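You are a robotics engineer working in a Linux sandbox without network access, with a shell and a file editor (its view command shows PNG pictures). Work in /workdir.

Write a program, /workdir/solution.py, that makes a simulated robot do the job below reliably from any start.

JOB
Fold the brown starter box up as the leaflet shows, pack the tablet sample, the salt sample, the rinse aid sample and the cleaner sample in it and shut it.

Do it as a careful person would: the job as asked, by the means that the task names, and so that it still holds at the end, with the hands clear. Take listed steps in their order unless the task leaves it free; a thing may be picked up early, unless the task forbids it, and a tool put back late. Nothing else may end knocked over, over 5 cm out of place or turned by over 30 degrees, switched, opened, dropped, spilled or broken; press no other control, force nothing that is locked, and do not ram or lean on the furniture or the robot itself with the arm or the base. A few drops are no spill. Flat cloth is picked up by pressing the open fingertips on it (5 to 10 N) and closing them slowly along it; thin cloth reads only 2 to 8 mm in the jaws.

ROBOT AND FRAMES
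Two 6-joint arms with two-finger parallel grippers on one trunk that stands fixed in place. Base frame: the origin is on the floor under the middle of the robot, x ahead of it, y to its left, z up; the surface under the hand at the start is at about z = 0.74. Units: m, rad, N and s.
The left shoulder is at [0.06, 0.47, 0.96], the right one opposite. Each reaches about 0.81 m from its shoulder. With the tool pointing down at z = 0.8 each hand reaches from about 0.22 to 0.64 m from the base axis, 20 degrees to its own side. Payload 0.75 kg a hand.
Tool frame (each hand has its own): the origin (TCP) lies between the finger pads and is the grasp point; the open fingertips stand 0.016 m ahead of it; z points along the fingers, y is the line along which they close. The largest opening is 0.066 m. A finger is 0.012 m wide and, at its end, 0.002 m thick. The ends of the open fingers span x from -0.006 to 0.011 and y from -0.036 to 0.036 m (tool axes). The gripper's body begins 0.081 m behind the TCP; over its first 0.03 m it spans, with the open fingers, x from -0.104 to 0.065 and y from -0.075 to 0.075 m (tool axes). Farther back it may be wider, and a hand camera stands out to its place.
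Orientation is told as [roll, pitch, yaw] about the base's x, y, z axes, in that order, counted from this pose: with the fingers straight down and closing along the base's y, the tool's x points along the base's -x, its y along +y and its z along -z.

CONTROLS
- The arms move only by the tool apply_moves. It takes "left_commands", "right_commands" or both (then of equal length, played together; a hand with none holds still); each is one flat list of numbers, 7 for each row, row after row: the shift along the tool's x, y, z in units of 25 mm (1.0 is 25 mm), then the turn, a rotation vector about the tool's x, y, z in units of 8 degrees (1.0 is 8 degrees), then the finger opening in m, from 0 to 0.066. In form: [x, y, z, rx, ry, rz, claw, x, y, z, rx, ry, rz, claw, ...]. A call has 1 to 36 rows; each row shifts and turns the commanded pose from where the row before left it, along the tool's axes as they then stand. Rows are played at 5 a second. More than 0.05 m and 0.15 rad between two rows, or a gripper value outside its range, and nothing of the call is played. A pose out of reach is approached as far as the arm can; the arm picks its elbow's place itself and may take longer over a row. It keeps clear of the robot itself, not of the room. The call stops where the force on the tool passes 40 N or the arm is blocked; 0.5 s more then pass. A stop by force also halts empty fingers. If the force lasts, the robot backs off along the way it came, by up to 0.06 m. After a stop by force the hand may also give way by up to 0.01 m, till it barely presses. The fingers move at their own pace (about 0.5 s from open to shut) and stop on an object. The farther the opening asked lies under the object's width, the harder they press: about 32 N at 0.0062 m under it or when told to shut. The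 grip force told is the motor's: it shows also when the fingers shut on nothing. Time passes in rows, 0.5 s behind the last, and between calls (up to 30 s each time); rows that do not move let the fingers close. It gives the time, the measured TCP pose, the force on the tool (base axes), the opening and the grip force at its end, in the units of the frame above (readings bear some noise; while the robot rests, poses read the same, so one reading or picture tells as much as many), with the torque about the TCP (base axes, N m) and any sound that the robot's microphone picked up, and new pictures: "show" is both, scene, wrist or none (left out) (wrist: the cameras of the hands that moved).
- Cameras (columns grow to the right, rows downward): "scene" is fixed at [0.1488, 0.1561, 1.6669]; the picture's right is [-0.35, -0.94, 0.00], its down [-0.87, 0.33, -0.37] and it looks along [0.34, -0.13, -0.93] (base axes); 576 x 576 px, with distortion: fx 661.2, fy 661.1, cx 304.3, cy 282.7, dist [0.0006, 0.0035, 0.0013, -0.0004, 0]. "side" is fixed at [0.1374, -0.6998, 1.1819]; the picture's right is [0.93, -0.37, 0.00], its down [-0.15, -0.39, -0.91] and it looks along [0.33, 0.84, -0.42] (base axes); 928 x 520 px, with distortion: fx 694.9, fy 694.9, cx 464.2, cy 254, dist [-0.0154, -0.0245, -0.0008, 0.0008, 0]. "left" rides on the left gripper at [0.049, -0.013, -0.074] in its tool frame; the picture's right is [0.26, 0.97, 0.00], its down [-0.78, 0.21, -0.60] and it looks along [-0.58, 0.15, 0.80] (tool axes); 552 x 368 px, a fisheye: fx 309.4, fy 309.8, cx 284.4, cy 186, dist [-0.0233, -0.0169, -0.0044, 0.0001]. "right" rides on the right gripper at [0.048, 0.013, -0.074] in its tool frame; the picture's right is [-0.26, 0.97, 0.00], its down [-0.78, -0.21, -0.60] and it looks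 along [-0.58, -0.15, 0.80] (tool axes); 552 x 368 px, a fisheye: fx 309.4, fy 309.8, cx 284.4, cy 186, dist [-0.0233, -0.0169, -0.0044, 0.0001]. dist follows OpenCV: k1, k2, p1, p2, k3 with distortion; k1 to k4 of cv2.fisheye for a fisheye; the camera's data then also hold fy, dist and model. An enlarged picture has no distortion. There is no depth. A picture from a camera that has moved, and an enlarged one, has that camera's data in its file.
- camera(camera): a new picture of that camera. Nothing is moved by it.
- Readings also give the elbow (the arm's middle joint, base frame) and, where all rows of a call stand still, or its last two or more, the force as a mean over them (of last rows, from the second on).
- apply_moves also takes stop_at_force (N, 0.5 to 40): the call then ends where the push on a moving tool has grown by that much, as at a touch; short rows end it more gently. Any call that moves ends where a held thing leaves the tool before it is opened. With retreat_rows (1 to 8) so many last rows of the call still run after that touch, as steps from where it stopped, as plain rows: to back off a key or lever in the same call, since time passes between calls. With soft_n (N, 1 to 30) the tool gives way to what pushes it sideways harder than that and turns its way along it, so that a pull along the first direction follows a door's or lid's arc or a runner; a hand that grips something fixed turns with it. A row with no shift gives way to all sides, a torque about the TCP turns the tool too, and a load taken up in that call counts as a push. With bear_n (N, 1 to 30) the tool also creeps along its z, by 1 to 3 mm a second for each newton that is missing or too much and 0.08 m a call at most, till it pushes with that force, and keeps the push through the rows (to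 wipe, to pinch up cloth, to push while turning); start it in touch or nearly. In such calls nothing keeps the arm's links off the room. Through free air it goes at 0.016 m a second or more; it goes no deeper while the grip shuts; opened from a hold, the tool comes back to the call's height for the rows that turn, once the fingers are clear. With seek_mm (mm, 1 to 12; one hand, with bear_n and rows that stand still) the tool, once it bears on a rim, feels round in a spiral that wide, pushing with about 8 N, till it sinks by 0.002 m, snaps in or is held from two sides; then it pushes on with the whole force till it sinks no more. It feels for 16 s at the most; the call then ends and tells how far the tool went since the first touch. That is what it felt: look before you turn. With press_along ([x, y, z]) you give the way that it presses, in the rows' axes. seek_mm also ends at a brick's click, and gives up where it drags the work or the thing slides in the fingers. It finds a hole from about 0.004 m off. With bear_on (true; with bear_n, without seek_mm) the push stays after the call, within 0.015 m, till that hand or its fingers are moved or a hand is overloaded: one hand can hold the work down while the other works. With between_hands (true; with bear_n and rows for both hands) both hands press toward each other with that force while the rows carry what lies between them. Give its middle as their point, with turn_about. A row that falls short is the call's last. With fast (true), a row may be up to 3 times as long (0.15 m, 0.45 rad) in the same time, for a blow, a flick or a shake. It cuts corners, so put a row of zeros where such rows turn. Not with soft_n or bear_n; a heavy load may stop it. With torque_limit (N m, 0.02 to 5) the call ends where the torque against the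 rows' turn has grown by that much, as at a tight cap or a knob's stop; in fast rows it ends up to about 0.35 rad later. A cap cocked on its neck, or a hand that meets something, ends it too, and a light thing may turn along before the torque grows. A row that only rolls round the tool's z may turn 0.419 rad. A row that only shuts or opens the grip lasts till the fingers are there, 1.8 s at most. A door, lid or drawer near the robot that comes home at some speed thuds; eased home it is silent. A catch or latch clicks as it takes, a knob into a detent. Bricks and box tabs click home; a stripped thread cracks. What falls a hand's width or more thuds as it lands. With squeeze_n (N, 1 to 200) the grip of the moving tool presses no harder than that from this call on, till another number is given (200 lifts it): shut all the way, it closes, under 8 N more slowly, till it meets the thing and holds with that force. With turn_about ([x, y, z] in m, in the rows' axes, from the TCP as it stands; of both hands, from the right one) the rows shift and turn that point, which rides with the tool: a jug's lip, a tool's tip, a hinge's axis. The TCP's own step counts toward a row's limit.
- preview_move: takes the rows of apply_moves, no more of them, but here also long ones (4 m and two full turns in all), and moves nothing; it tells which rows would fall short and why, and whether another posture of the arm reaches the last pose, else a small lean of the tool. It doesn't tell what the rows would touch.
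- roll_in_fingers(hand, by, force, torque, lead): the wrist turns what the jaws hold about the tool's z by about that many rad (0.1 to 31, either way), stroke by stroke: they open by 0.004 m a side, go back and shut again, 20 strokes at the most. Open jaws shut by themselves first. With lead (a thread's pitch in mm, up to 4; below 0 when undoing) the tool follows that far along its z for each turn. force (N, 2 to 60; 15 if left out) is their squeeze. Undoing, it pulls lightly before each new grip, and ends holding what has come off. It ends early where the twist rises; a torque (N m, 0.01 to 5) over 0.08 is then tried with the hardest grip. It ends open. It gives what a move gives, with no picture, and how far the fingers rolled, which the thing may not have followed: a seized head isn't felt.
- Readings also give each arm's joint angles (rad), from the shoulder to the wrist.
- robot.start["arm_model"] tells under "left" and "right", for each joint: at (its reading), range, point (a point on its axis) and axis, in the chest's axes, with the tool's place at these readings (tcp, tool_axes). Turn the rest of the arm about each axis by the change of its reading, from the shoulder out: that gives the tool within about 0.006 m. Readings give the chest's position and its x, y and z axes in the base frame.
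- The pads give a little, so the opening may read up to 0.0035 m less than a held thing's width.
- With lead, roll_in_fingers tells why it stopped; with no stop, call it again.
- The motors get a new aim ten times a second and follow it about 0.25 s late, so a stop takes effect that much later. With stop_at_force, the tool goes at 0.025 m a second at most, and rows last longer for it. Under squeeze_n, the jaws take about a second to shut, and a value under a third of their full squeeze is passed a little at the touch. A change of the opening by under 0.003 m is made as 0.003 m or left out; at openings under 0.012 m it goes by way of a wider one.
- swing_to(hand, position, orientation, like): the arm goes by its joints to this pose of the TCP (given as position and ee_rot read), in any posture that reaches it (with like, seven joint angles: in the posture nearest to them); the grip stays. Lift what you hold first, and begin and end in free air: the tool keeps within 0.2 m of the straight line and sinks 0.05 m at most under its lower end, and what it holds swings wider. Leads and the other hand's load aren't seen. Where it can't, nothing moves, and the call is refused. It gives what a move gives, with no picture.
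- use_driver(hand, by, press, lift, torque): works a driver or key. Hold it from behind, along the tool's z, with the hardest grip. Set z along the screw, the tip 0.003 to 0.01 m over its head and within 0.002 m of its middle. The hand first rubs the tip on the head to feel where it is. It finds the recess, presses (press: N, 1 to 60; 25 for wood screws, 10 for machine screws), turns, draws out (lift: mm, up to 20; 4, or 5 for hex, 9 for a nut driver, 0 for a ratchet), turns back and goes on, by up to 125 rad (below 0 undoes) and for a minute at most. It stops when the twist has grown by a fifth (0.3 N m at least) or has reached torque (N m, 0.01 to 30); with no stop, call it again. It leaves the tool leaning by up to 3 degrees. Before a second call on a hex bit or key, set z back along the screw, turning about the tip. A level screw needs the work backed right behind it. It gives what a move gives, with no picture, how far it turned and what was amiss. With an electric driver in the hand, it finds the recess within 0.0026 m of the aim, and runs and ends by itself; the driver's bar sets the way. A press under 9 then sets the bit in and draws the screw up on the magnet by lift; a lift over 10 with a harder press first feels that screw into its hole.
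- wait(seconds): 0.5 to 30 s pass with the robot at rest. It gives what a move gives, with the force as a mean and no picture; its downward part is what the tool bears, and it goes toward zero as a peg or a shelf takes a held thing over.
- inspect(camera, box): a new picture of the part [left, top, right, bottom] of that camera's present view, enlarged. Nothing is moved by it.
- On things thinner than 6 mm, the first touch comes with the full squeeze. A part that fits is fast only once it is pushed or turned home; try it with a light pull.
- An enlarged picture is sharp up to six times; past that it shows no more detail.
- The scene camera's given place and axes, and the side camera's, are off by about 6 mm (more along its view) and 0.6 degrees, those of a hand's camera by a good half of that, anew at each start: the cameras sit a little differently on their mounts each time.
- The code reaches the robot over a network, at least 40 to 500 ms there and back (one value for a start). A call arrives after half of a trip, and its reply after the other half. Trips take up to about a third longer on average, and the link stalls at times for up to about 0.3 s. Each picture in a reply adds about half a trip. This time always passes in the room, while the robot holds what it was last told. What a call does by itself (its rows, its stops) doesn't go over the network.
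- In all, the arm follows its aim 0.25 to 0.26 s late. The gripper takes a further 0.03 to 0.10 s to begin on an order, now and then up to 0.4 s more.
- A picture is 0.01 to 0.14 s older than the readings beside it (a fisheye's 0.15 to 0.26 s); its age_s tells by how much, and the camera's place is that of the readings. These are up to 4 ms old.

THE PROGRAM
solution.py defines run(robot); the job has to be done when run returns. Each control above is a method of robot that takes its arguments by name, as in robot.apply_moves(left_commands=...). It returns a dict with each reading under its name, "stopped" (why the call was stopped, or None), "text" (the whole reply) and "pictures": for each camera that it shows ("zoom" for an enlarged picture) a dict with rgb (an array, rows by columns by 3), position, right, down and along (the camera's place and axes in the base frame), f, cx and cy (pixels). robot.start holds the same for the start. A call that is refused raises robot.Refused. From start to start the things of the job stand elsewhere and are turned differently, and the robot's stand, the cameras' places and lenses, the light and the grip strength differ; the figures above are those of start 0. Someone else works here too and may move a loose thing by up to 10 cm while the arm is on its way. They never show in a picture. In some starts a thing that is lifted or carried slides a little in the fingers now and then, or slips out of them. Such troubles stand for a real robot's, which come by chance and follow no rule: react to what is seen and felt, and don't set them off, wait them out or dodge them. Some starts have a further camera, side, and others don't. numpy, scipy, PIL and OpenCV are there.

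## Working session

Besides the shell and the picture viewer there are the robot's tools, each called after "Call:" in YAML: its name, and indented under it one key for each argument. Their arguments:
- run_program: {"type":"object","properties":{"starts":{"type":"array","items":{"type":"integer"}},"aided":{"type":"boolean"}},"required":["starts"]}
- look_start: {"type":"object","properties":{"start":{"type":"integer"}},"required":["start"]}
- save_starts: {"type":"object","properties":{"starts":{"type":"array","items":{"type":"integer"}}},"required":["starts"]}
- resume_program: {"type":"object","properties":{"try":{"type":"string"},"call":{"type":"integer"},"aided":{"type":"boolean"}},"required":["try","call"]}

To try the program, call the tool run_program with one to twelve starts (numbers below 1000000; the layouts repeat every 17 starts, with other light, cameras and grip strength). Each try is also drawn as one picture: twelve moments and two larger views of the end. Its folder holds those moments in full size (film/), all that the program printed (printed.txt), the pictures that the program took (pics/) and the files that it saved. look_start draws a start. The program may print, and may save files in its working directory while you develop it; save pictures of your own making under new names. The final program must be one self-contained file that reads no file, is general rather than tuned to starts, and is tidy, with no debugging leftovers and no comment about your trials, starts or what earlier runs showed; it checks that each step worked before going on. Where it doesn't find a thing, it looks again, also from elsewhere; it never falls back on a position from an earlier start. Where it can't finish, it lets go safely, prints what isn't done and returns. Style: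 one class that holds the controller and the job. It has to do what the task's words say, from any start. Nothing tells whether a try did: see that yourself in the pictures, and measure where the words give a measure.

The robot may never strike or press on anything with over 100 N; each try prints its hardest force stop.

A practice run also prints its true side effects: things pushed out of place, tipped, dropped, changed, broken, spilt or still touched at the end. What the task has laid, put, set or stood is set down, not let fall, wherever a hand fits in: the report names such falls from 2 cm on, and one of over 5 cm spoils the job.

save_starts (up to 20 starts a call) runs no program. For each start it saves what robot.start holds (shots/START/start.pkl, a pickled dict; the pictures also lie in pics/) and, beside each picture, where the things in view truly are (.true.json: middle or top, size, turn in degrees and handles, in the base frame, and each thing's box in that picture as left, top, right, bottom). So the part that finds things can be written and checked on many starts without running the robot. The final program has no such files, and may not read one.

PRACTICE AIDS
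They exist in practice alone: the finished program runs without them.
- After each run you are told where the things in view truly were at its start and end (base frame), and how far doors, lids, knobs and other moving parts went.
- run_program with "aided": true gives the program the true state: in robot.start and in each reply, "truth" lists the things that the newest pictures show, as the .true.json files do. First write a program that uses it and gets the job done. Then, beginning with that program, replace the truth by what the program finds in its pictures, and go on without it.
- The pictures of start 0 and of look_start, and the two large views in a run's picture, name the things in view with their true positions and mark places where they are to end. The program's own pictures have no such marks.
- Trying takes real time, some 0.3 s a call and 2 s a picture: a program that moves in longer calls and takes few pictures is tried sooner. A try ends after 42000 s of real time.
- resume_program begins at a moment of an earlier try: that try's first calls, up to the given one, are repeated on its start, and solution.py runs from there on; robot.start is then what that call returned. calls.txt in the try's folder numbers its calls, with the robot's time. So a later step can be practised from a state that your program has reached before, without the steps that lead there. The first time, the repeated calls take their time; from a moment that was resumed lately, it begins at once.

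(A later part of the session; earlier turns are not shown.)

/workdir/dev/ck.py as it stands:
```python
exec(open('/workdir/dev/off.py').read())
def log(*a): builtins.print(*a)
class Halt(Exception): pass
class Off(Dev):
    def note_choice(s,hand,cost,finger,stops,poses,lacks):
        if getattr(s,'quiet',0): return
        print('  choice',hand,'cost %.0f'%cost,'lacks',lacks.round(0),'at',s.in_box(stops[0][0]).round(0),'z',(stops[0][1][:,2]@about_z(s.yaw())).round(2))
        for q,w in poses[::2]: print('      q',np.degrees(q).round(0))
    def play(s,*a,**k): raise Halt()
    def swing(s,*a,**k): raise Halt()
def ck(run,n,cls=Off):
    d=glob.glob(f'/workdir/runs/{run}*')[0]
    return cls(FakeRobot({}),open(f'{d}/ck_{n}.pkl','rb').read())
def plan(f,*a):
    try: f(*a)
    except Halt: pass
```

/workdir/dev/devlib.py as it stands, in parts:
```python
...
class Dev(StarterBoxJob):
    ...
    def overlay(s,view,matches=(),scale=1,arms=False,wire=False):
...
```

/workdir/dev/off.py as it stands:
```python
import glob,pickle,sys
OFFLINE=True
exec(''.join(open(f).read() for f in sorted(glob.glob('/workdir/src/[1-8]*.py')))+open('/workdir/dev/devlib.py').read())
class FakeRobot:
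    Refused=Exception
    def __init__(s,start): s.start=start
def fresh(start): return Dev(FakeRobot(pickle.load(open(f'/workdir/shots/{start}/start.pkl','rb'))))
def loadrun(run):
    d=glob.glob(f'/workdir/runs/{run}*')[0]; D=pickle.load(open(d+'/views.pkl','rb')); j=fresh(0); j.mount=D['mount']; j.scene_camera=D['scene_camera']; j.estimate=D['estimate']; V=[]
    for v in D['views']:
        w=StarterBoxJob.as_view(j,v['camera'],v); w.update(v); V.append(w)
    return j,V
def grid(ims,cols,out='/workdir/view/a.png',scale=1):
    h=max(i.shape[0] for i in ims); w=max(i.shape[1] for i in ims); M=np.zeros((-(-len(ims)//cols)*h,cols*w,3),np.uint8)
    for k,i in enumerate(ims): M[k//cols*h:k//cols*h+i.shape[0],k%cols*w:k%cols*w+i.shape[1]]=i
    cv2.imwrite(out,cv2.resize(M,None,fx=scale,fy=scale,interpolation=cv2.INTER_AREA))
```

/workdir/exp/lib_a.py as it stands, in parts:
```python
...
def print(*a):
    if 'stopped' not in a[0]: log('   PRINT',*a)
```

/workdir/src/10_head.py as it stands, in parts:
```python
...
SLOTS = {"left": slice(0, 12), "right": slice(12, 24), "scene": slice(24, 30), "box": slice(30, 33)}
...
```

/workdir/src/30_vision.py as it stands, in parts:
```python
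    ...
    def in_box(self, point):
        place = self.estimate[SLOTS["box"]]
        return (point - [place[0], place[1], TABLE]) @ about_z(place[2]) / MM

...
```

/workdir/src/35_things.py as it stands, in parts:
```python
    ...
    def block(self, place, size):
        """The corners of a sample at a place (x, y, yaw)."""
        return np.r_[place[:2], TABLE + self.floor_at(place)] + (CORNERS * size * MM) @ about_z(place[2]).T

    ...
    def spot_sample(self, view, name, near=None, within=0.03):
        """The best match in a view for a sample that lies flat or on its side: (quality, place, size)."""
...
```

Call:
run_program:
  starts: [0,5,7,9,10,11,14,16]
  aided: true

```text
start 0: the program ran to its end; ended at 1612 s after 1011 calls; force stops 0; side effects: none; picture: runs/094_start0/film.png
truly, at the start (base frame, m): brown starter box middle [0.39, 0.051, 0.741], turned 156.0 degrees; tablet sample middle [0.607, 0.236, 0.749], turned 27.0 degrees; brown starter box inside top [0.389, 0.05, 0.743], turned 156.0 degrees; salt sample middle [0.627, 0.069, 0.749], turned 21.0 degrees; rinse aid sample middle [0.633, -0.105, 0.749], turned -170.0 degrees; cleaner sample middle [0.535, -0.166, 0.749], turned -116.0 degrees; brass hose adapter middle [0.358, 0.312, 0.759], turned -90.0 degrees; blue coil middle [0.446, 0.329, 0.755], turned -83.0 degrees; brown starter box inner wall middle [0.449, 0.184, 0.741], turned to 0.0 degrees (shut 90.0, open 0.0); brown starter box wall top middle [0.438, 0.161, 0.741], turned to -0.0 degrees (shut 90.0, open 0.0); brown starter box right front ear middle [0.325, 0.186, 0.741], turned to -0.0 degrees (shut 90.0, open 0.0); brown starter box front wall middle [0.428, 0.137, 0.741], turned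 to -0.0 degrees (shut 90.0, open 0.0); brown starter box lid middle [0.316, -0.116, 0.741], turned to -0.0 degrees (shut 90.0, open 0.0); yellow strainer middle [0.348, 0.375, 0.75], turned -90.0 degrees; brown starter box left lid wing middle [0.41, -0.161, 0.741], turned to 0.0 degrees (shut 90.0, open 0.0); brown starter box lid flap middle [0.282, -0.194, 0.741], turned to 0.0 degrees (shut 90.0, open 0.0)
truly, at the end (base frame, m): brown starter box middle [0.397, 0.057, 0.741], turned 180.0 degrees; tablet sample middle [0.426, 0.077, 0.752], turned -90.0 degrees; brown starter box inside top [0.397, 0.055, 0.743], turned 180.0 degrees; salt sample middle [0.363, 0.077, 0.752], turned -89.0 degrees; rinse aid sample middle [0.43, 0.024, 0.752], turned -180.0 degrees; cleaner sample middle [0.358, 0.022, 0.752], turned 180.0 degrees; green flow restrictor middle [0.353, 0.43, 0.746], turned -90.0 degrees; yellow strainer middle [0.348, 0.375, 0.75], turned -90.0 degrees; brass hose adapter middle [0.358, 0.312, 0.759], turned -90.0 degrees; bamboo tray middle [0.423, -0.463, 0.751], turned -90.0 degrees; orange coil middle [0.446, 0.411, 0.755], turned -95.0 degrees; blue coil middle [0.446, 0.329, 0.755], turned -83.0 degrees; inlet valve body middle [0.452, 0.54, 0.765], turned -90.0 degrees; black yoke middle [0.533, 0.37, 0.75], turned -86.0 degrees; steel plunger middle [0.433, 0.688, 0.765], turned -90.0 degrees; brown starter box wall top middle [0.397, 0.125, 0.787], turned to 79.6 degrees (shut 90.0, open 0.0)
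truly, parts that move: brown starter box inner wall turns from 90 (shut) to 0 (open) degrees: 0 at the start, -1.2 to 106.5 on the way, 99.4 at the end; brown starter box wall top turns from 90 (shut) to 0 (open) degrees: -0 at the start, -0.1 to 97.9 on the way, 79.6 at the end; brown starter box right front ear turns from 90 (shut) to 0 (open) degrees: -0 at the start, -26.3 to 136.7 on the way, 89.6 at the end; brown starter box front wall turns from 90 (shut) to 0 (open) degrees: -0 at the start, -0 to 95.1 on the way, 89.4 at the end; brown starter box lid turns from 90 (shut) to 0 (open) degrees: -0 at the start, -1.7 to 91.6 on the way, 91.6 at the end; brown starter box left lid wing turns from 90 (shut) to 0 (open) degrees: 0 at the start, 0 to 153.3 on the way, 91 at the end; brown starter box lid flap turns from 90 (shut) to 0 (open) degrees: 0 at the start, 0 to 111.4 on the way, 87.9 at the end; brown starter box back wall turns from 90 (shut) to 0 (open) degrees: -0 at the start, -2.7 to 90.6 on the way, 87.5 at the end

start 5: the program ran to its end; ended at 521 s after 305 calls; force stops 0; side effects: none; picture: runs/094_start5/film.png
truly, at the start (base frame, m): brown starter box middle [0.378, -0.123, 0.741], turned -1.0 degrees; tablet sample middle [0.614, 0.151, 0.749], turned -50.0 degrees; brown starter box inside top [0.378, -0.122, 0.743], turned -1.0 degrees; salt sample middle [0.561, 0.038, 0.749], turned -157.0 degrees; rinse aid sample middle [0.602, -0.102, 0.749], turned -140.0 degrees; cleaner sample middle [0.658, -0.312, 0.749], turned -125.0 degrees; brown starter box inner wall middle [0.376, -0.269, 0.741], turned to 0.0 degrees (shut 90.0, open 0.0); brown starter box wall top middle [0.376, -0.244, 0.741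], turned to -0.0 degrees (shut 90.0, open 0.0); brown starter box front wall middle [0.377, -0.218, 0.741], turned to -0.0 degrees (shut 90.0, open 0.0); brown starter box right front ear middle [0.491, -0.221, 0.741], turned to -0.0 degrees (shut 90.0, open 0.0); brown starter box left lid wing middle [0.276, 0.064, 0.741], turned to 0.0 degrees (shut 90.0, open 0.0); brown starter box left front ear middle [0.263, -0.219, 0.741], turned to -0.0 degrees (shut 90.0, open 0.0); brown starter box lid middle [0.38, 0.06, 0.741], turned to 0.0 degrees (shut 90.0, open 0.0); brown starter box left back ear middle [0.265, -0.029, 0.741], turned to 0.0 degrees (shut 90.0, open 0.0); brown starter box right side middle [0.492, -0.125, 0.741], turned to 0.0 degrees (shut 90.0, open 0.0); brown starter box lid flap middle [0.38, 0.144, 0.741], turned to 0.0 degrees (shut 90.0, open 0.0)
truly, at the end (base frame, m): brown starter box middle [0.391, -0.106, 0.742], turned 0.0 degrees; tablet sample middle [0.614, 0.151, 0.749], turned -50.0 degrees; brown starter box inside top [0.391, -0.105, 0.743], turned 0.0 degrees; salt sample middle [0.561, 0.038, 0.749], turned -157.0 degrees; rinse aid sample middle [0.602, -0.102, 0.749], turned -140.0 degrees; cleaner sample middle [0.658, -0.312, 0.749], turned -125.0 degrees; green flow restrictor middle [0.353, 0.33, 0.746], turned -90.0 degrees; inlet valve body middle [0.452, 0.44, 0.765], turned -90.0 degrees; yellow strainer middle [0.348, 0.275, 0.75], turned -90.0 degrees; orange coil middle [0.446, 0.311, 0.755], turned -95.0 degrees; bamboo tray middle [0.423, -0.563, 0.751], turned -90.0 degrees; steel plunger middle [0.433, 0.588, 0.765], turned -90.0 degrees; brown starter box inner wall middle [0.391, -0.252, 0.742],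 turned to -0.0 degrees (shut 90.0, open 0.0); brass hose adapter middle [0.358, 0.212, 0.759], turned -90.0 degrees; plunger block middle [0.433, 0.61, 0.748], turned -90.0 degrees; brown starter box wall top middle [0.391, -0.227, 0.742], turned to 0.1 degrees (shut 90.0, open 0.0)
truly, parts that move: brown starter box inner wall turns from 90 (shut) to 0 (open) degrees: 0 at the start, -0.1 to 0 on the way, -0 at the end; brown starter box wall top turns from 90 (shut) to 0 (open) degrees: -0 at the start, -0.1 to 0.1 on the way, 0.1 at the end; brown starter box front wall turns from 90 (shut) to 0 (open) degrees: -0 at the start, -0 to 0.6 on the way, -0 at the end; brown starter box right front ear turns from 90 (shut) to 0 (open) degrees: -0 at the start, -0 to 0.1 on the way, 0.1 at the end; brown starter box left lid wing turns from 90 (shut) to 0 (open) degrees: 0 at the start, 0 to 1.4 on the way, 1.4 at the end; brown starter box left front ear turns from 90 (shut) to 0 (open) degrees: -0 at the start, -0 to 0.2 on the way, 0.2 at the end; brown starter box lid turns from 90 (shut) to 0 (open) degrees: 0 at the start, -0.1 to 0 on the way, 0 at the end; brown starter box left back ear turns from 90 (shut) to 0 (open) degrees: 0 at the start, 0 to 0.6 on the way, 0.6 at the end
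EXC

start 7: the program ran to its end; ended at 1728 s after 1088 calls; force stops 3, the hardest at 40 N; side effects: none; picture: runs/094_start7/film.png
truly, at the start (base frame, m): brown starter box middle [0.379, -0.05, 0.741], turned 162.0 degrees; tablet sample middle [0.583, 0.183, 0.749], turned 42.0 degrees; brown starter box inside top [0.379, -0.051, 0.743], turned 162.0 degrees; salt sample middle [0.56, -0.197, 0.749], turned 115.0 degrees; rinse aid sample middle [0.572, 0.077, 0.749], turned 102.0 degrees; cleaner sample middle [0.648, -0.222, 0.749], turned -134.0 degrees; brown starter box left lid wing middle [0.421, -0.258, 0.741], turned to 0.0 degrees (shut 90.0, open 0.0); brown starter box lid middle [0.323, -0.224, 0.741], turned to 0.0 degrees (shut 90.0, open 0.0); brown starter box left back ear middle [0.459, -0.174, 0.741], turned to 0.0 degrees (shut 90.0, open 0.0); brown starter box back wall middle [0.35, -0.139, 0.741], turned to -0.0 degrees (shut 90.0, open 0.0); brown starter box right front ear middle [0.3, 0.077, 0.741], turned to -0.0 degrees (shut 90.0, open 0.0); brown starter box wall top middle [0.416, 0.065, 0.741], turned to -0.0 degrees (shut 90.0, open 0.0); brown starter box inner wall middle [0.424, 0.089, 0.741], turned to 0.0 degrees (shut 90.0, open 0.0); brown starter box front wall middle [0.408, 0.04, 0.741], turned to -0.0 degrees (shut 90.0, open 0.0); brown starter box lid flap middle [0.298, -0.305, 0.741], turned to 0.0 degrees (shut 90.0, open 0.0); brown starter box right side middle [0.271, -0.015, 0.741], turned to 0.0 degrees (shut 90.0, open 0.0)
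truly, at the end (base frame, m): brown starter box middle [0.396, 0.081, 0.741], turned 176.0 degrees; tablet sample middle [0.429, 0.102, 0.752], turned 86.0 degrees; brown starter box inside top [0.396, 0.079, 0.743], turned 176.0 degrees; salt sample middle [0.366, 0.102, 0.752], turned 85.0 degrees; rinse aid sample middle [0.427, 0.045, 0.752], turned 174.0 degrees; cleaner sample middle [0.36, 0.046, 0.752], turned -5.0 degrees; green flow restrictor middle [0.353, 0.38, 0.746], turned -90.0 degrees; yellow strainer middle [0.348, 0.325, 0.75], turned -90.0 degrees; orange coil middle [0.446, 0.361, 0.755], turned -95.0 degrees; bamboo tray middle [0.423, -0.513, 0.751], turned -90.0 degrees; inlet valve body middle [0.452, 0.49, 0.765], turned -90.0 degrees; brass hose adapter middle [0.358, 0.262, 0.759], turned -90.0 degrees; blue coil middle [0.446, 0.279, 0.755], turned -83.0 degrees; black yoke middle [0.533, 0.32, 0.75], turned -86.0 degrees; brown starter box right front ear middle [0.338, 0.154, 0.764], turned to 89.6 degrees (shut 90.0, open 0.0); brown starter box wall top middle [0.401, 0.149, 0.787], turned to 79.8 degrees (shut 90.0, open 0.0)
truly, parts that move: brown starter box left lid wing turns from 90 (shut) to 0 (open) degrees: 0 at the start, 0 to 165.9 on the way, 97.9 at the end; brown starter box lid turns from 90 (shut) to 0 (open) degrees: 0 at the start, -3.1 to 93.3 on the way, 93.3 at the end; brown starter box left back ear turns from 90 (shut) to 0 (open) degrees: 0 at the start, -22.9 to 136.6 on the way, 89.3 at the end; brown starter box back wall turns from 90 (shut) to 0 (open) degrees: -0 at the start, -1.1 to 90.6 on the way, 87.3 at the end; brown starter box right front ear turns from 90 (shut) to 0 (open) degrees: -0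 at the start, -27.9 to 132.9 on the way, 89.6 at the end; brown starter box wall top turns from 90 (shut) to 0 (open) degrees: -0 at the start, -0.1 to 97.9 on the way, 79.8 at the end; brown starter box inner wall turns from 90 (shut) to 0 (open) degrees: 0 at the start, -1.4 to 109.6 on the way, 99.1 at the end; brown starter box front wall turns from 90 (shut) to 0 (open) degrees: -0 at the start, -0 to 98 on the way, 89.5 at the end

start 9: the program ran to its end; ended at 1460 s after 937 calls; force stops 0; side effects: none; picture: runs/094_start9/film.png
truly, at the start (base frame, m): brown starter box middle [0.445, 0.059, 0.741], turned 27.0 degrees; tablet sample middle [0.657, 0.218, 0.749], turned 3.0 degrees; brown starter box inside top [0.444, 0.061, 0.743], turned 27.0 degrees; salt sample middle [0.657, 0.123, 0.749], turned 34.0 degrees; rinse aid sample middle [0.592, -0.12, 0.749], turned -135.0 degrees; cleaner sample middle [0.677, -0.156, 0.749], turned -76.0 degrees; brown starter box lid middle [0.362, 0.223, 0.741], turned to -0.0 degrees (shut 90.0, open 0.0); brown starter box right lid wing middle [0.454, 0.272, 0.741], turned to 0.0 degrees (shut 90.0, open 0.0); brass hose adapter middle [0.408, 0.362, 0.759], turned -90.0 degrees; brown starter box back wall middle [0.402, 0.144, 0.741], turned to -0.0 degrees (shut 90.0, open 0.0); brown starter box lid flap middle [0.325, 0.299, 0.741], turned to 0.0 degrees (shut 90.0, open 0.0); brown starter box right back ear middle [0.504, 0.194, 0.741], turned to 0.0 degrees (shut 90.0, open 0.0); brown starter box left lid wing middle [0.268, 0.179, 0.741], turned to 0.0 degrees (shut 90.0, open 0.0); blue coil middle [0.496, 0.379, 0.755], turned -83.0 degrees; yellow strainer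 middle [0.398, 0.425, 0.75], turned -90.0 degrees; brown starter box left back ear middle [0.301, 0.092, 0.741], turned to 0.0 degrees (shut 90.0, open 0.0)
truly, at the end (base frame, m): brown starter box middle [0.39, -0.055, 0.741], turned 0.0 degrees; tablet sample middle [0.657, 0.218, 0.749], turned 3.0 degrees; brown starter box inside top [0.39, -0.053, 0.743], turned 0.0 degrees; salt sample middle [0.657, 0.123, 0.749], turned 34.0 degrees; rinse aid sample middle [0.358, -0.02, 0.752], turned -1.0 degrees; cleaner sample middle [0.419, -0.021, 0.752], turned 180.0 degrees; yellow strainer middle [0.398, 0.425, 0.75], turned -90.0 degrees; brass hose adapter middle [0.408, 0.362, 0.759], turned -90.0 degrees; green flow restrictor middle [0.403, 0.48, 0.746], turned -90.0 degrees; bamboo tray middle [0.473, -0.413, 0.751], turned -90.0 degrees; orange coil middle [0.496, 0.461, 0.755], turned -95.0 degrees; blue coil middle [0.496, 0.379, 0.755], turned -83.0 degrees; brown starter box lid flap middle [0.392, 0.203, 0.758], turned to 62.1 degrees (shut 90.0, open 0.0); inlet valve body middle [0.502, 0.59, 0.765], turned -90.0 degrees; black yoke middle [0.583, 0.42, 0.75], turned -86.0 degrees; brown starter box left lid wing middle [0.305, 0.132, 0.758], turned to 94.6 degrees (shut 90.0, open 0.0)
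truly, parts that move: brown starter box lid turns from 90 (shut) to 0 (open) degrees: -0 at the start, -0.1 to 1.9 on the way, 0 at the end; brown starter box right lid wing turns from 90 (shut) to 0 (open) degrees: 0 at the start, 0 to 172 on the way, 102.5 at the end; brown starter box back wall turns from 90 (shut) to 0 (open) degrees: -0 at the start, -1.2 to 9.1 on the way, 0 at the end; brown starter box lid flap turns from 90 (shut) to 0 (open) degrees: 0 at the start, 0 to 108.9 on the way, 62.1 at the end; brown starter box right back ear turns from 90 (shut) to 0 (open) degrees: 0 at the start, -64 to 131.8 on the way, 76 at the end; brown starter box left lid wing turns from 90 (shut) to 0 (open) degrees: 0 at the start, 0 to 159.2 on the way, 94.6 at the end; brown starter box left back ear turns from 90 (shut) to 0 (open) degrees: 0 at the start, -64.9 to 131.8 on the way, 76 at the end; brown starter box left side turns from 90 (shut) to 0 (open) degrees: 0 at the start, 0 to 156.5 on the way, 91.3 at the end
EXC

start 10: the program ran to its end; ended at 1985 s after 1190 calls; force stops 2, the hardest at 40 N; side effects: none; picture: runs/094_start10/film.png
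truly, at the start (base frame, m): brown starter box middle [0.415, 0.012, 0.741], turned -174.0 degrees; tablet sample middle [0.655, 0.252, 0.749], turned -73.0 degrees; brown starter box inside top [0.415, 0.01, 0.743], turned -174.0 degrees; salt sample middle [0.629, 0.135, 0.749], turned -91.0 degrees; rinse aid sample middle [0.673, -0.157, 0.749], turned -172.0 degrees; cleaner sample middle [0.729, -0.252, 0.749], turned 52.0 degrees; brown starter box inner wall middle [0.399, 0.157, 0.741], turned to 0.0 degrees (shut 90.0, open 0.0); brown starter box wall top middle [0.401, 0.132, 0.741], turned to -0.0 degrees (shut 90.0, open 0.0); brown starter box front wall middle [0.404, 0.106, 0.741], turned to -0.0 degrees (shut 90.0, open 0.0); brass hose adapter middle [0.408, 0.312, 0.759], turned -90.0 degrees; brown starter box right front ear middle [0.291, 0.096, 0.741], turned to -0.0 degrees (shut 90.0, open 0.0); brown starter box left front ear middle [0.517, 0.121, 0.741], turned to -0.0 degrees (shut 90.0, open 0.0); blue coil middle [0.496, 0.329, 0.755], turned -83.0 degrees; yellow strainer middle [0.398, 0.375, 0.75], turned -90.0 degrees; brown starter box right side middle [0.301, -0.001, 0.741], turned to 0.0 degrees (shut 90.0, open 0.0); brown starter box left side middle [0.528, 0.025, 0.741], turned to 0.0 degrees (shut 90.0, open 0.0)
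truly, at the end (base frame, m): brown starter box middle [0.396, 0.053, 0.741], turned 179.0 degrees; tablet sample middle [0.427, 0.072, 0.752], turned -92.0 degrees; brown starter box inside top [0.396, 0.051, 0.743], turned 179.0 degrees; salt sample middle [0.365, 0.068, 0.752], turned -91.0 degrees; rinse aid sample middle [0.426, 0.016, 0.752], turned 176.0 degrees; cleaner sample middle [0.358, 0.018, 0.752], turned -1.0 degrees; yellow strainer middle [0.398, 0.375, 0.75], turned -90.0 degrees; green flow restrictor middle [0.403, 0.43, 0.746], turned -90.0 degrees; brass hose adapter middle [0.408, 0.312, 0.759], turned -90.0 degrees; bamboo tray middle [0.473, -0.463, 0.751], turned -90.0 degrees; orange coil middle [0.496, 0.411, 0.755], turned -95.0 degrees; blue coil middle [0.496, 0.329, 0.755], turned -83.0 degrees; inlet valve body middle [0.502, 0.54, 0.765], turned -90.0 degrees; black yoke middle [0.583, 0.37, 0.75], turned -86.0 degrees; brown starter box wall top middle [0.397, 0.121, 0.787], turned to 79.8 degrees (shut 90.0, open 0.0); brown starter box right front ear middle [0.334, 0.122, 0.764], turned to 89.6 degrees (shut 90.0, open 0.0)
truly, parts that move: brown starter box inner wall turns from 90 (shut) to 0 (open) degrees: 0 at the start, -0.1 to 110.1 on the way, 99.1 at the end; brown starter box wall top turns from 90 (shut) to 0 (open) degrees: -0 at the start, -0.1 to 97.9 on the way, 79.8 at the end; brown starter box front wall turns from 90 (shut) to 0 (open) degrees: -0 at the start, -0 to 103.9 on the way, 89.5 at the end; brown starter box right front ear turns from 90 (shut) to 0 (open) degrees: -0 at the start, -49 to 147.7 on the way, 89.6 at the end; brown starter box left front ear turns from 90 (shut) to 0 (open) degrees: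 -0 at the start, -25.6 to 147.7 on the way, 89.6 at the end; brown starter box right side turns from 90 (shut) to 0 (open) degrees: 0 at the start, 0 to 151.9 on the way, 89.1 at the end; brown starter box left side turns from 90 (shut) to 0 (open) degrees: 0 at the start, 0 to 145.3 on the way, 89.1 at the end; brown starter box lid flap turns from 90 (shut) to 0 (open) degrees: 0 at the start, -0.1 to 107.1 on the way, 86.8 at the end

start 11: the program ran to its end; ended at 1969 s after 1101 calls; force stops 1, the hardest at 40 N; side effects: none; picture: runs/094_start11/film.png
truly, at the start (base frame, m): brown starter box middle [0.367, -0.141, 0.741], turned 170.0 degrees; tablet sample middle [0.529, 0.119, 0.749], turned -55.0 degrees; brown starter box inside top [0.367, -0.143, 0.743], turned 170.0 degrees; salt sample middle [0.55, 0.016, 0.749], turned 83.0 degrees; rinse aid sample middle [0.602, -0.072, 0.749], turned -34.0 degrees; cleaner sample middle [0.555, -0.207, 0.749], turned 42.0 degrees; brown starter box inner wall middle [0.392, 0.002, 0.741], turned to 0.0 degrees (shut 90.0, open 0.0); brass hose adapter middle [0.358, 0.212, 0.759], turned -90.0 degrees; brown starter box wall top middle [0.388, -0.023, 0.741], turned to 0.0 degrees (shut 90.0, open 0.0); brown starter box right front ear middle [0.271, -0.026, 0.741], turned to -0.0 degrees (shut 90.0, open 0.0); brown starter box front wall middle [0.383, -0.049, 0.741], turned to -0.0 degrees (shut 90.0, open 0.0); brown starter box lid middle [0.335, -0.322, 0.741], turned to 0.0 degrees (shut 90.0, open 0.0); brown starter box left lid wing middle [0.437, -0.343, 0.741], turned to 0.0 degrees (shut 90.0, open 0.0); brown starter box back wall middle [0.351, -0.234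, 0.741], turned to -0.0 degrees (shut 90.0, open 0.0); brown starter box left back ear middle [0.463, -0.253, 0.741], turned to 0.0 degrees (shut 90.0, open 0.0); blue coil middle [0.446, 0.229, 0.755], turned -83.0 degrees
truly, at the end (base frame, m): brown starter box middle [0.401, 0.049, 0.741], turned 179.0 degrees; tablet sample middle [0.434, 0.07, 0.752], turned -91.0 degrees; brown starter box inside top [0.401, 0.047, 0.743], turned 179.0 degrees; salt sample middle [0.37, 0.072, 0.752], turned 89.0 degrees; rinse aid sample middle [0.432, 0.011, 0.752], turned -2.0 degrees; cleaner sample middle [0.366, 0.015, 0.752], turned -2.0 degrees; green flow restrictor middle [0.353, 0.33, 0.746], turned -90.0 degrees; inlet valve body middle [0.452, 0.44, 0.765], turned -90.0 degrees; yellow strainer middle [0.348, 0.275, 0.75], turned -90.0 degrees; orange coil middle [0.446, 0.311, 0.755], turned -95.0 degrees; bamboo tray middle [0.423, -0.563, 0.751], turned -90.0 degrees; brass hose adapter middle [0.358, 0.212, 0.759], turned -90.0 degrees; blue coil middle [0.446, 0.229, 0.755], turned -83.0 degrees; black yoke middle [0.533, 0.27, 0.75], turned -86.0 degrees; brown starter box right front ear middle [0.339, 0.118, 0.765], turned to 89.6 degrees (shut 90.0, open 0.0); brown starter box wall top middle [0.402, 0.117, 0.787], turned to 80.4 degrees (shut 90.0, open 0.0)
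truly, parts that move: brown starter box inner wall turns from 90 (shut) to 0 (open) degrees: 0 at the start, 0 to 110.3 on the way, 98.6 at the end; brown starter box wall top turns from 90 (shut) to 0 (open) degrees: 0 at the start, 0 to 98.3 on the way, 80.4 at the end; brown starter box right front ear turns from 90 (shut) to 0 (open) degrees: -0 at the start, -56.4 to 146.4 on the way, 89.6 at the end; brown starter box front wall turns from 90 (shut) to 0 (open) degrees: -0 at the start, -0 to 101.8 on the way, 89.4 at the end; brown starter box lid turns from 90 (shut) to 0 (open) degrees: 0 at the start, -1.1 to 90.4 on the way, 90.4 at the end; brown starter box left lid wing turns from 90 (shut) to 0 (open) degrees: 0 at the start, 0 to 172 on the way, 102.4 at the end; brown starter box back wall turns from 90 (shut) to 0 (open) degrees: -0 at the start, -1 to 90.6 on the way, 87.3 at the end; brown starter box left back ear turns from 90 (shut) to 0 (open) degrees: 0 at the start, -28.9 to 133.4 on the way, 89.3 at the end

start 14: the program ran to its end; ended at 1985 s after 1122 calls; force stops 1, the hardest at 40 N; side effects: none; picture: runs/094_start14/film.png
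truly, at the start (base frame, m): brown starter box middle [0.456, 0.046, 0.741], turned 144.0 degrees; tablet sample middle [0.689, 0.316, 0.749], turned -30.0 degrees; brown starter box inside top [0.455, 0.045, 0.743], turned 144.0 degrees; salt sample middle [0.629, 0.231, 0.749], turned 173.0 degrees; rinse aid sample middle [0.51, -0.207, 0.749], turned 83.0 degrees; cleaner sample middle [0.64, -0.136, 0.749], turned 103.0 degrees; brass hose adapter middle [0.408, 0.362, 0.759], turned -90.0 degrees; brown starter box right front ear middle [0.42, 0.191, 0.741], turned to -0.0 degrees (shut 90.0, open 0.0); brown starter box right lid wing middle [0.263, -0.044, 0.741], turned to 0.0 degrees (shut 90.0, open 0.0); brown starter box lid middle [0.349, -0.103, 0.741], turned to -0.0 degrees (shut 90.0, open 0.0); blue coil middle [0.496, 0.379, 0.755], turned -83.0 degrees; brown starter box lid flap middle [0.3, -0.171, 0.741], turned to 0.0 degrees (shut 90.0, open 0.0); brown starter box right back ear middle [0.309, 0.037, 0.741], turned to 0.0 degrees (shut 90.0, open 0.0); brown starter box right side middle [0.364, 0.113, 0.741], turned to 0.0 degrees (shut 90.0, open 0.0); yellow strainer middle [0.398, 0.425, 0.75], turned -90.0 degrees; brown starter box back wall middle [0.401, -0.03, 0.741], turned to -0.0 degrees (shut 90.0, open 0.0)
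truly, at the end (base frame, m): brown starter box middle [0.394, 0.058, 0.741], turned -180.0 degrees; tablet sample middle [0.424, 0.077, 0.752], turned -88.0 degrees; brown starter box inside top [0.394, 0.056, 0.743], turned -180.0 degrees; salt sample middle [0.362, 0.075, 0.752], turned 91.0 degrees; rinse aid sample middle [0.424, 0.021, 0.752], turned 0.0 degrees; cleaner sample middle [0.359, 0.022, 0.752], turned 0.0 degrees; yellow strainer middle [0.398, 0.425, 0.75], turned -90.0 degrees; brass hose adapter middle [0.408, 0.362, 0.759], turned -90.0 degrees; green flow restrictor middle [0.403, 0.48, 0.746], turned -90.0 degrees; bamboo tray middle [0.473, -0.413, 0.751], turned -90.0 degrees; orange coil middle [0.496, 0.461, 0.755], turned -95.0 degrees; blue coil middle [0.496, 0.379, 0.755], turned -83.0 degrees; inlet valve body middle [0.502, 0.59, 0.765], turned -90.0 degrees; black yoke middle [0.583, 0.42, 0.75], turned -86.0 degrees; brown starter box wall top middle [0.393, 0.127, 0.787], turned to 79.6 degrees (shut 90.0, open 0.0); brown starter box right front ear middle [0.33, 0.126, 0.765], turned to 89.6 degrees (shut 90.0, open 0.0)
truly, parts that move: brown starter box right front ear turns from 90 (shut) to 0 (open) degrees: -0 at the start, -59.6 to 126 on the way, 89.6 at the end; brown starter box right lid wing turns from 90 (shut) to 0 (open) degrees: 0 at the start, 0 to 155.5 on the way, 91.5 at the end; brown starter box lid turns from 90 (shut) to 0 (open) degrees: -0 at the start, -2.6 to 91.2 on the way, 91.2 at the end; brown starter box lid flap turns from 90 (shut) to 0 (open) degrees: 0 at the start, 0 to 111.6 on the way, 88 at the end; brown starter box right back ear turns from 90 (shut) to 0 (open) degrees: 0 at the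 start, -59.6 to 131.2 on the way, 89.3 at the end; brown starter box right side turns from 90 (shut) to 0 (open) degrees: 0 at the start, 0 to 154.8 on the way, 88.9 at the end; brown starter box back wall turns from 90 (shut) to 0 (open) degrees: -0 at the start, -2.6 to 90.6 on the way, 87.1 at the end; brown starter box front wall turns from 90 (shut) to 0 (open) degrees: -0 at the start, -0 to 96.2 on the way, 89.5 at the end

start 16: the program ran to its end; ended at 2077 s after 1148 calls; force stops 1, the hardest at 40 N; side effects: none; picture: runs/094_start16/film.png
truly, at the start (base frame, m): brown starter box middle [0.413, -0.031, 0.741], turned 9.0 degrees; tablet sample middle [0.568, 0.232, 0.749], turned -132.0 degrees; brown starter box inside top [0.413, -0.029, 0.743], turned 9.0 degrees; salt sample middle [0.628, -0.077, 0.749], turned -165.0 degrees; rinse aid sample middle [0.637, -0.148, 0.749], turned -175.0 degrees; cleaner sample middle [0.616, 0.066, 0.749], turned 0.0 degrees; brown starter box front wall middle [0.427, -0.124, 0.741], turned to -0.0 degrees (shut 90.0, open 0.0); brown starter box wall top middle [0.431, -0.15, 0.741], turned to -0.0 degrees (shut 90.0, open 0.0); brown starter box inner wall middle [0.435, -0.175, 0.741], turned to 0.0 degrees (shut 90.0, open 0.0); brown starter box left front ear middle [0.315, -0.144, 0.741], turned to -0.0 degrees (shut 90.0, open 0.0); brown starter box lid middle [0.385, 0.15, 0.741], turned to 0.0 degrees (shut 90.0, open 0.0); brown starter box lid flap middle [0.372, 0.234, 0.741], turned to 0.0 degrees (shut 90.0, open 0.0); brown starter box left side middle [0.3, -0.048, 0.741], turned to 0.0 degrees (shut 90.0, open 0.0); brown starter box left lid wing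 middle [0.282, 0.137, 0.741], turned to 0.0 degrees (shut 90.0, open 0.0); brown starter box right lid wing middle [0.487, 0.169, 0.741], turned to 0.0 degrees (shut 90.0, open 0.0); brown starter box right front ear middle [0.54, -0.109, 0.741], turned to -0.0 degrees (shut 90.0, open 0.0)
truly, at the end (base frame, m): brown starter box middle [0.384, -0.068, 0.741], turned 1.0 degrees; tablet sample middle [0.35, -0.09, 0.752], turned -90.0 degrees; brown starter box inside top [0.384, -0.066, 0.743], turned 1.0 degrees; salt sample middle [0.412, -0.091, 0.752], turned -90.0 degrees; rinse aid sample middle [0.346, -0.034, 0.752], turned -178.0 degrees; cleaner sample middle [0.419, -0.035, 0.752], turned 3.0 degrees; yellow strainer middle [0.348, 0.425, 0.75], turned -90.0 degrees; brass hose adapter middle [0.358, 0.362, 0.759], turned -90.0 degrees; green flow restrictor middle [0.353, 0.48, 0.746], turned -90.0 degrees; bamboo tray middle [0.423, -0.413, 0.751], turned -90.0 degrees; orange coil middle [0.446, 0.461, 0.755], turned -95.0 degrees; blue coil middle [0.446, 0.379, 0.755], turned -83.0 degrees; inlet valve body middle [0.452, 0.59, 0.765], turned -90.0 degrees; black yoke middle [0.533, 0.42, 0.75], turned -86.0 degrees; brown starter box wall top middle [0.385, -0.136, 0.787], turned to 80.6 degrees (shut 90.0, open 0.0); brown starter box left front ear middle [0.322, -0.137, 0.764], turned to 89.6 degrees (shut 90.0, open 0.0)
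truly, parts that move: brown starter box front wall turns from 90 (shut) to 0 (open) degrees: -0 at the start, -0 to 95.9 on the way, 89.4 at the end; brown starter box wall top turns from 90 (shut) to 0 (open) degrees: -0 at the start, -0.1 to 97.7 on the way, 80.6 at the end; brown starter box inner wall turns from 90 (shut) to 0 (open) degrees: 0 at the start, -1.4 to 105.7 on the way, 98.4 at the end; brown starter box left front ear turns from 90 (shut) to 0 (open) degrees: -0 at the start, -27.9 to 134 on the way, 89.6 at the end; brown starter box lid turns from 90 (shut) to 0 (open) degrees: 0 at the start, -0.4 to 93.3 on the way, 93.3 at the end; brown starter box lid flap turns from 90 (shut) to 0 (open) degrees: 0 at the start, 0 to 110.9 on the way, 86.3 at the end; brown starter box left side turns from 90 (shut) to 0 (open) degrees: 0 at the start, 0 to 146.6 on the way, 89.2 at the end; brown starter box left lid wing turns from 90 (shut) to 0 (open) degrees: 0 at the start, 0 to 155 on the way, 88.9 at the end
```

```bash
cd /workdir && python3 dev/brief.py 8
```

```text
094_start0 0cal 1d 2pry:side+9 3d 4F:side+86 5d 6T:side-16 7F:side-87 8E:ear-76 9E:rear-77 10d STOP(left) 11E:ear+73 12d 13E:rear+78 14pry:top16 15F:front42 click 16ROLL:front90,top79,inner100,side+90,side-90 17d 18T:wing+16 19F:wing+92 20d 21T:wing-17 22F:wing-91 23T:flap17 24d 25F:flap64 26P:rin 27P:cle 28P:tab 29pull:sal 30P:sal 31raise_back:back32,flap59(r51[0,0,0,21]) 32shut_lid:back88,lid92,flap88 DONE
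094_start10 0cal 1d 2pry:side+4(r20) 3pry:side+19(r19) 4d 5F:side+90(r32[0,0,0,10]) 6d 7T:side-16 8d 9F:side-86 10d 11E:ear-78 12E:rear-77 13d 14E:ear+78 15E:rear+78 16pry 17pry:front17 18F:front51 STOP 19ROLL:front59,top29 BACK STOP 20ROLL:top37,inner8,side+86,side-86 BACK STOP(left) click 21ROLL:front90,top80,inner99,side+90,side-90 22d 23T:wing+16 24F:wing+92 25d 26T:wing-16 27F:wing-103 28d 29T:flap17 30F:flap62 31P:rin 32pull:cle(r55[0,0,8,0]r16) 33P:cle(r16[0,0,2,0]) 34P:tab 35pull:sal(l24[0,0,4,0]) 36P:sal 37raise_back:back32,flap57,side+89(r54[0,0,0,23]) 38shut_lid:back87,lid93,flap87 DONE
094_start11 0cal 1d 2pry:side+8(l43[0,0,11,0]) 3d 4pry:side+16,wing-6(l32[0,0,11,0]) 5d 6F:side+91 7d 8T:side-15 9F:side-87(l28[0,0,8,0]) 10E:ear-77 11E:rear-76 12d 13E:ear+74 14E:rear+79 15pry:front15 16F:front51 STOP 17ROLL:front58,top30,side+74 BACK STOP(left) click reach 18ROLL:front90,top80,inner99,side+91,side-90 19d 20T:wing+16 21F:wing+93 22d 23T:wing-17 24F:wing-103 25d 26T:flap13 27F:flap66 28pull:rin 29P:rin 30P:cle 31P:tab 32pull:sal(l38[0,0,9,0]) 33P:sal 34raise_back:back31,flap58,side+89(r47[0,0,0,19]) 35shut_lid:back87,lid90,flap89 DONE
094_start14 0cal 1d 2d 3pry:side+13 4d 5F:side+92 6d 7T:side-16 8d 9F:side-87 10E:ear-76 11E:rear-79 12d 13E:ear+73(l17) 14E:rear+77 15pry:top5 16pry:front15,top8,inner1 17F:front48 STOP 18ROLL:front54,top31,inner5,side+80,side-79 BACK STOP(left) STOP(left) click 19ROLL:front90,top80,inner99,side+90,side-90 20d 21T:wing+17 22F:wing+93 23d 24T:wing-17 25F:wing-102 26d 27T:flap17 28F:flap64 29P:rin 30pull:cle 31P:cle 32P:tab 33P:tab 34P:sal 35P:sal 36raise_back:back31,side+89(r51[0,0,0,21]) 37shut_lid:back87,lid91,flap88 DONE
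094_start16 0cal 1d 2d 3pry:side-11 4d 5F:side-87 6d 7T:side+16 8F:side+92 9d 10E:ear+76 11E:rear+78 12d 13E:ear-79 14E:rear-79 15pry:top3 16pry:front15,top6,inner1 17F:front49 STOP 18ROLL:front54,top30,inner7,side+80 BACK STOP(left) click 19ROLL:front89,top80,inner99,side+90,side-90 20d 21T:wing-16 22F:wing-92 23d 24T:wing+17 25F:wing+97 26d 27T:flap17 28F:flap64 29P:rin(r18[0,0,3,0]) 30P:cle 31P:tab 32pull:sal(r42[0,0,9,0]) 33P:sal 34raise_back:back27,wing-89 35shut_lid:back87,lid93,flap86 DONE
094_start5 0cal 1pry 2d 3pry 4pry 5d 6pry 7pry 8pry 9d UNFINISHED
094_start7 0cal 1d 2pry:side+11(l22[0,0,7,0]) 3d 4F:side+86(r28[0,0,0,1]) 5d 6d 7T:side-16 8F:side-85 9E:ear-77 10E:rear-79 11d STOP 12E:ear+78 BACK 13E:rear+76 14pry:top7 15pry:front15,top10,inner1 16F:front48 STOP 17ROLL:front56,top30,side+76,side-76 BACK click reach 18ROLL:front90,top80,inner99,side+90,side-90 19d 20T:wing+15 21F:wing+93 22d 23T:wing-17 24F:wing-99 25T:flap16 26F:flap64 27P:rin(l17) 28P:cle(r18[0,0,3,0]) 29P:tab 30P:sal STOP 31raise_back:back15(r68[0,0,0,33]) BACK 32raise_back:back29(r64[0,0,0,22]) 33shut_lid:back87,lid93,flap86 DONE
094_start9 0cal 1d 2d 3pry:side-18 4d 5F:side-92 6d 7T:side+16 8F:side+91 9E:ear+75 10E:rear+76 11d 12E:ear-74(r17) 13E:rear-76 14pry:top10 15pry:front15,top13,inner1 16F:front46 STOP(left) click 17ROLL:front90,top80,inner99,side+90,side-90 18d 19T:wing-16 20F:wing-95 21d 22T:wing+16 23F:wing+102 24d 25T:flap18 26F:flap62 27P:rin 28pull:cle(r17) 29P:cle PRINT packing the cleaner sample: the right hand has no good way there 30pull:cle BACK PRINT packing the cleaner sample: the right hand has no good way there 31pull:cle BACK PRINT packing the cleaner sample: the right hand has no good way there 32pull:cle BACK PRINT packing the cleaner sample: the right hand has no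 good way there 33pull:cle BACK PRINT packing the cleaner sample: the right hand has no good way there 34pull:cle BACK PRINT packing the cleaner sample: the right hand has no good way there 35pull:cle BACK PRINT packing the cleaner sample: the right hand has no good way there 36pull:cle BACK UNFINISHED
```

```bash
cd /workdir && cut -c1-200 runs/094_start5/log.txt; grep -n -A3 '^29 ' runs/094_start9/log.txt | cut -c1-200; grep -h -B1 -A3 'STOP' runs/094_start7/log.txt | cut -c1-220; python3 - <<'E'
exec(open('/workdir/dev/ck.py').read())
j=ck('094_start5',2); print('gauge',j.gauge*1e3, 'cal', np.degrees(j.estimate[:6]),np.degrees(j.estimate[12:18])); plan(j.pry_side,'side-')
j=ck('094_start9',30); print(j.gauge*1e3, j.estimate[SLOTS['box']],j.samples['cleaner'], np.array([j.in_box(c) for c in j.block(*j.samples['cleaner'])])[::2])
for s in (0,7,9,10,11,14,16): print(s,ck(f'094_start{s}',0).gauge*1e3,end='; ')
E
```

```text
 0 c61 t88 cal |  =>   
 1 c99 t155 pry | top  =>  @363,-123,-5 d[-14, -2, -4]
 2 c116 t183 drag |  =>  @387,-99,0 d[2, 5, 0]
 3 c144 t236 pry | top  =>  @375,-100,-3 d[-12, -1, -3]
 4 c175 t292 pry | top  =>  @370,-98,-4 d[-5, 2, -1]
 5 c193 t322 drag |  =>  @389,-106,0 d[4, -2, 0]
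 6 c225 t380 pry | top  =>  @384,-105,0 d[-5, 1, 0]
 7 c256 t435 pry | top  =>  @374,-103,-1 d[-10, 2, -1]
 8 c287 t491 pry | top  =>   
 9 c305 t520 drag |  =>  @390,-104,0 d[5, 0, 0]
UNFINISHED
32:29 c923 t1453 pack cleaner | seen 0.97 [4, 4, 0] =>   
33-   PRINT packing the cleaner sample: the right hand has no good way there
34-30 c925 t1453 pull_sample cleaner | BACKOFF =>   
35-   PRINT packing the cleaner sample: the right hand has no good way there
11 c357 t581 drag |  =>  @399,9,-180 d[4, -1, 0]
   STOP call 376 stopped in row 7 (right hand): the force on the tool passed its limit at 40
12 c391 t642 fold_ear ear+ | held ear+132 side+81 rear+-12 BACKOFF => side+78 ear+78 @392,21,178 d[-7, 12, -2]
13 c423 t698 fold_ear rear+ | held rear+131 side+67 ear+78 => side+70 rear+76  
14 c451 t748 pry | top top7 => top7 @390,17,177 d[-2, -5, 0]
--
16 c511 t850 fold_over front | held inner5 top17 front86 => front48  
   STOP call 529 stopped in row 3 (left hand): the force on the tool passed its limit at 40 
17 c546 t904 roll_front | BACKOFF => front56 top30 side+76 side-76  
   TEXT call 572 heard: click, click
   TEXT call 573 left hand out of reach, : row 1 (row 1: the arm can't take that pose from this posture; short by 0.0 m and 0.052 rad)
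--
30 c944 t1520 pack salt | seen 0.96 [1, 1, 1] =>   
   STOP call 970 stopped in row 4 (right hand): the force on the tool passed its limit at 40
31 c987 t1577 raise_back | r68[0, 0, 0, 33] BACKOFF => back15 rear+80 @393,80,177 d[18, 13, 2]
32 c1031 t1639 raise_back | r64[0, 0, 0, 22] held wing+93 lid3 rear+88 flap64 back71 held wing+92 lid6 rear+86 flap64 back52 => back29 rear+82 rear-82  
33 c1088 t1728 shut_lid | held back91 flap64 lid60 rear-90 rear+90 top back90 lid60 rear-90 rear+90 top back90 lid61 rear-90 rear+90 held flap88 back87 lid92 rear-89 rear+89 => back87 lid93 flap86 rear+89 rear-89 @396,85
gauge [-0.73  1.99] cal [ 0.32 -0.21  0.49 -0.09  0.06 -2.71] [ 0.05  0.29 -0.2   0.73 -0.53  3.64]
  choice right cost 1 lacks [0. 0. 0. 0.] at [136. -45.   1.] z [-0.27  0.21 -0.94]
      q [ 29.  60.  51.  19.  78. 116.]
      q [ 30.  51.  54.  18.  83. 118.]
      q [ 32.  39.  63.  19.  85. 121.]
  choice left cost 296 lacks [0. 0. 0. 0.] at [136.  45.   0.] z [-0.17  0.   -0.98]
      q [-48.  79.  11.  -7.  96.  42.]
      q [-49.  73.  11.  -8. 102.  40.]
      q [-51.  67.  11.  -8. 108.  37.]
  choice right cost 1 lacks [0. 0. 0. 0.] at [136. -45.   1.] z [-0.27  0.21 -0.94]
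      q [ 29.  60.  51.  19.  78. 116.]
      q [ 30.  51.  54.  18.  83. 118.]
      q [ 32.  39.  63.  19.  85. 121.]
  choice left cost 4 lacks [0. 0. 0. 0.] at [-97.   5.   5.] z [ 0.13 -0.32 -0.94]
      q [-68.  53.  66.   0.  41.  -0.]
[-1.44  4.09] [ 0.39 -0.05  0.  ] (array([ 0.8 , -0.35,  1.92]), (56, 36, 18)) [[ 433.19 -319.34    0.  ]
 [ 399.36 -331.66    0.  ]
 [ 414.04 -266.72    0.  ]
 [ 380.21 -279.04    0.  ]]
0 [-6.06  1.39]; 7 [-0.29  3.86]; 9 [-1.44  4.09]; 10 [-1.96  6.48]; 11 [-8.43 -0.64]; 14 [-2.75 -1.19]; 16 [-0.35  5.73]; 
```

```bash
cd /workdir && python3 - <<'E'
exec(open('/workdir/dev/off.py').read())
j,V=loadrun('094_start5')
idx=[i for i,v in enumerate(V) if v['camera']=='scene' and v['n']>62]
print([(i,V[i]['n']) for i in idx])
ims=[]
for i in idx:
    if V[i]['n'] in(84,85,86,87,88,130,131,132,133,134): 
        j.estimate=V[i]['est']; ims.append(cv2.resize(j.overlay(V[i],wire=True),(560,560)))
j,V=loadrun('094_start9')
for v in V[-26:]:
    if 915<v['n']<925 and v['camera']=='scene':
        j.estimate=v['est']; print(v['n'],j.spot_sample(v,'cleaner')); ims.append(cv2.resize(j.overlay(v),(560,560)))
grid(ims[:6],3)
E
ls runs/094_start5/film
```

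```text
[(22, 63), (23, 64), (24, 65), (25, 66), (26, 83), (27, 89), (30, 116), (31, 128), (32, 134), (35, 159), (36, 165), (39, 193), (40, 209), (41, 215), (44, 240), (45, 246), (48, 271), (49, 277), (52, 305)]
921 (np.float64(0.6519220600254022), array([ 0.42, -0.02, -0.01]), (56, 36, 18))
922 (np.float64(0.7932960893854749), array([ 0.79, -0.35,  1.8 ]), (56, 36, 18))
923 (np.float64(0.513589302334887), array([ 0.43, -0.02, -0.03]), (56, 36, 18))
924 (np.float64(0.795183082044253), array([ 0.8 , -0.35,  1.92]), (56, 36, 18))
00_0s.png
01_21s.png
02_59s.png
03_82s.png
04_96s.png
05_114s.png
06_163s.png
07_208s.png
08_289s.png
09_359s.png
10_471s.png
11_521s.png
```

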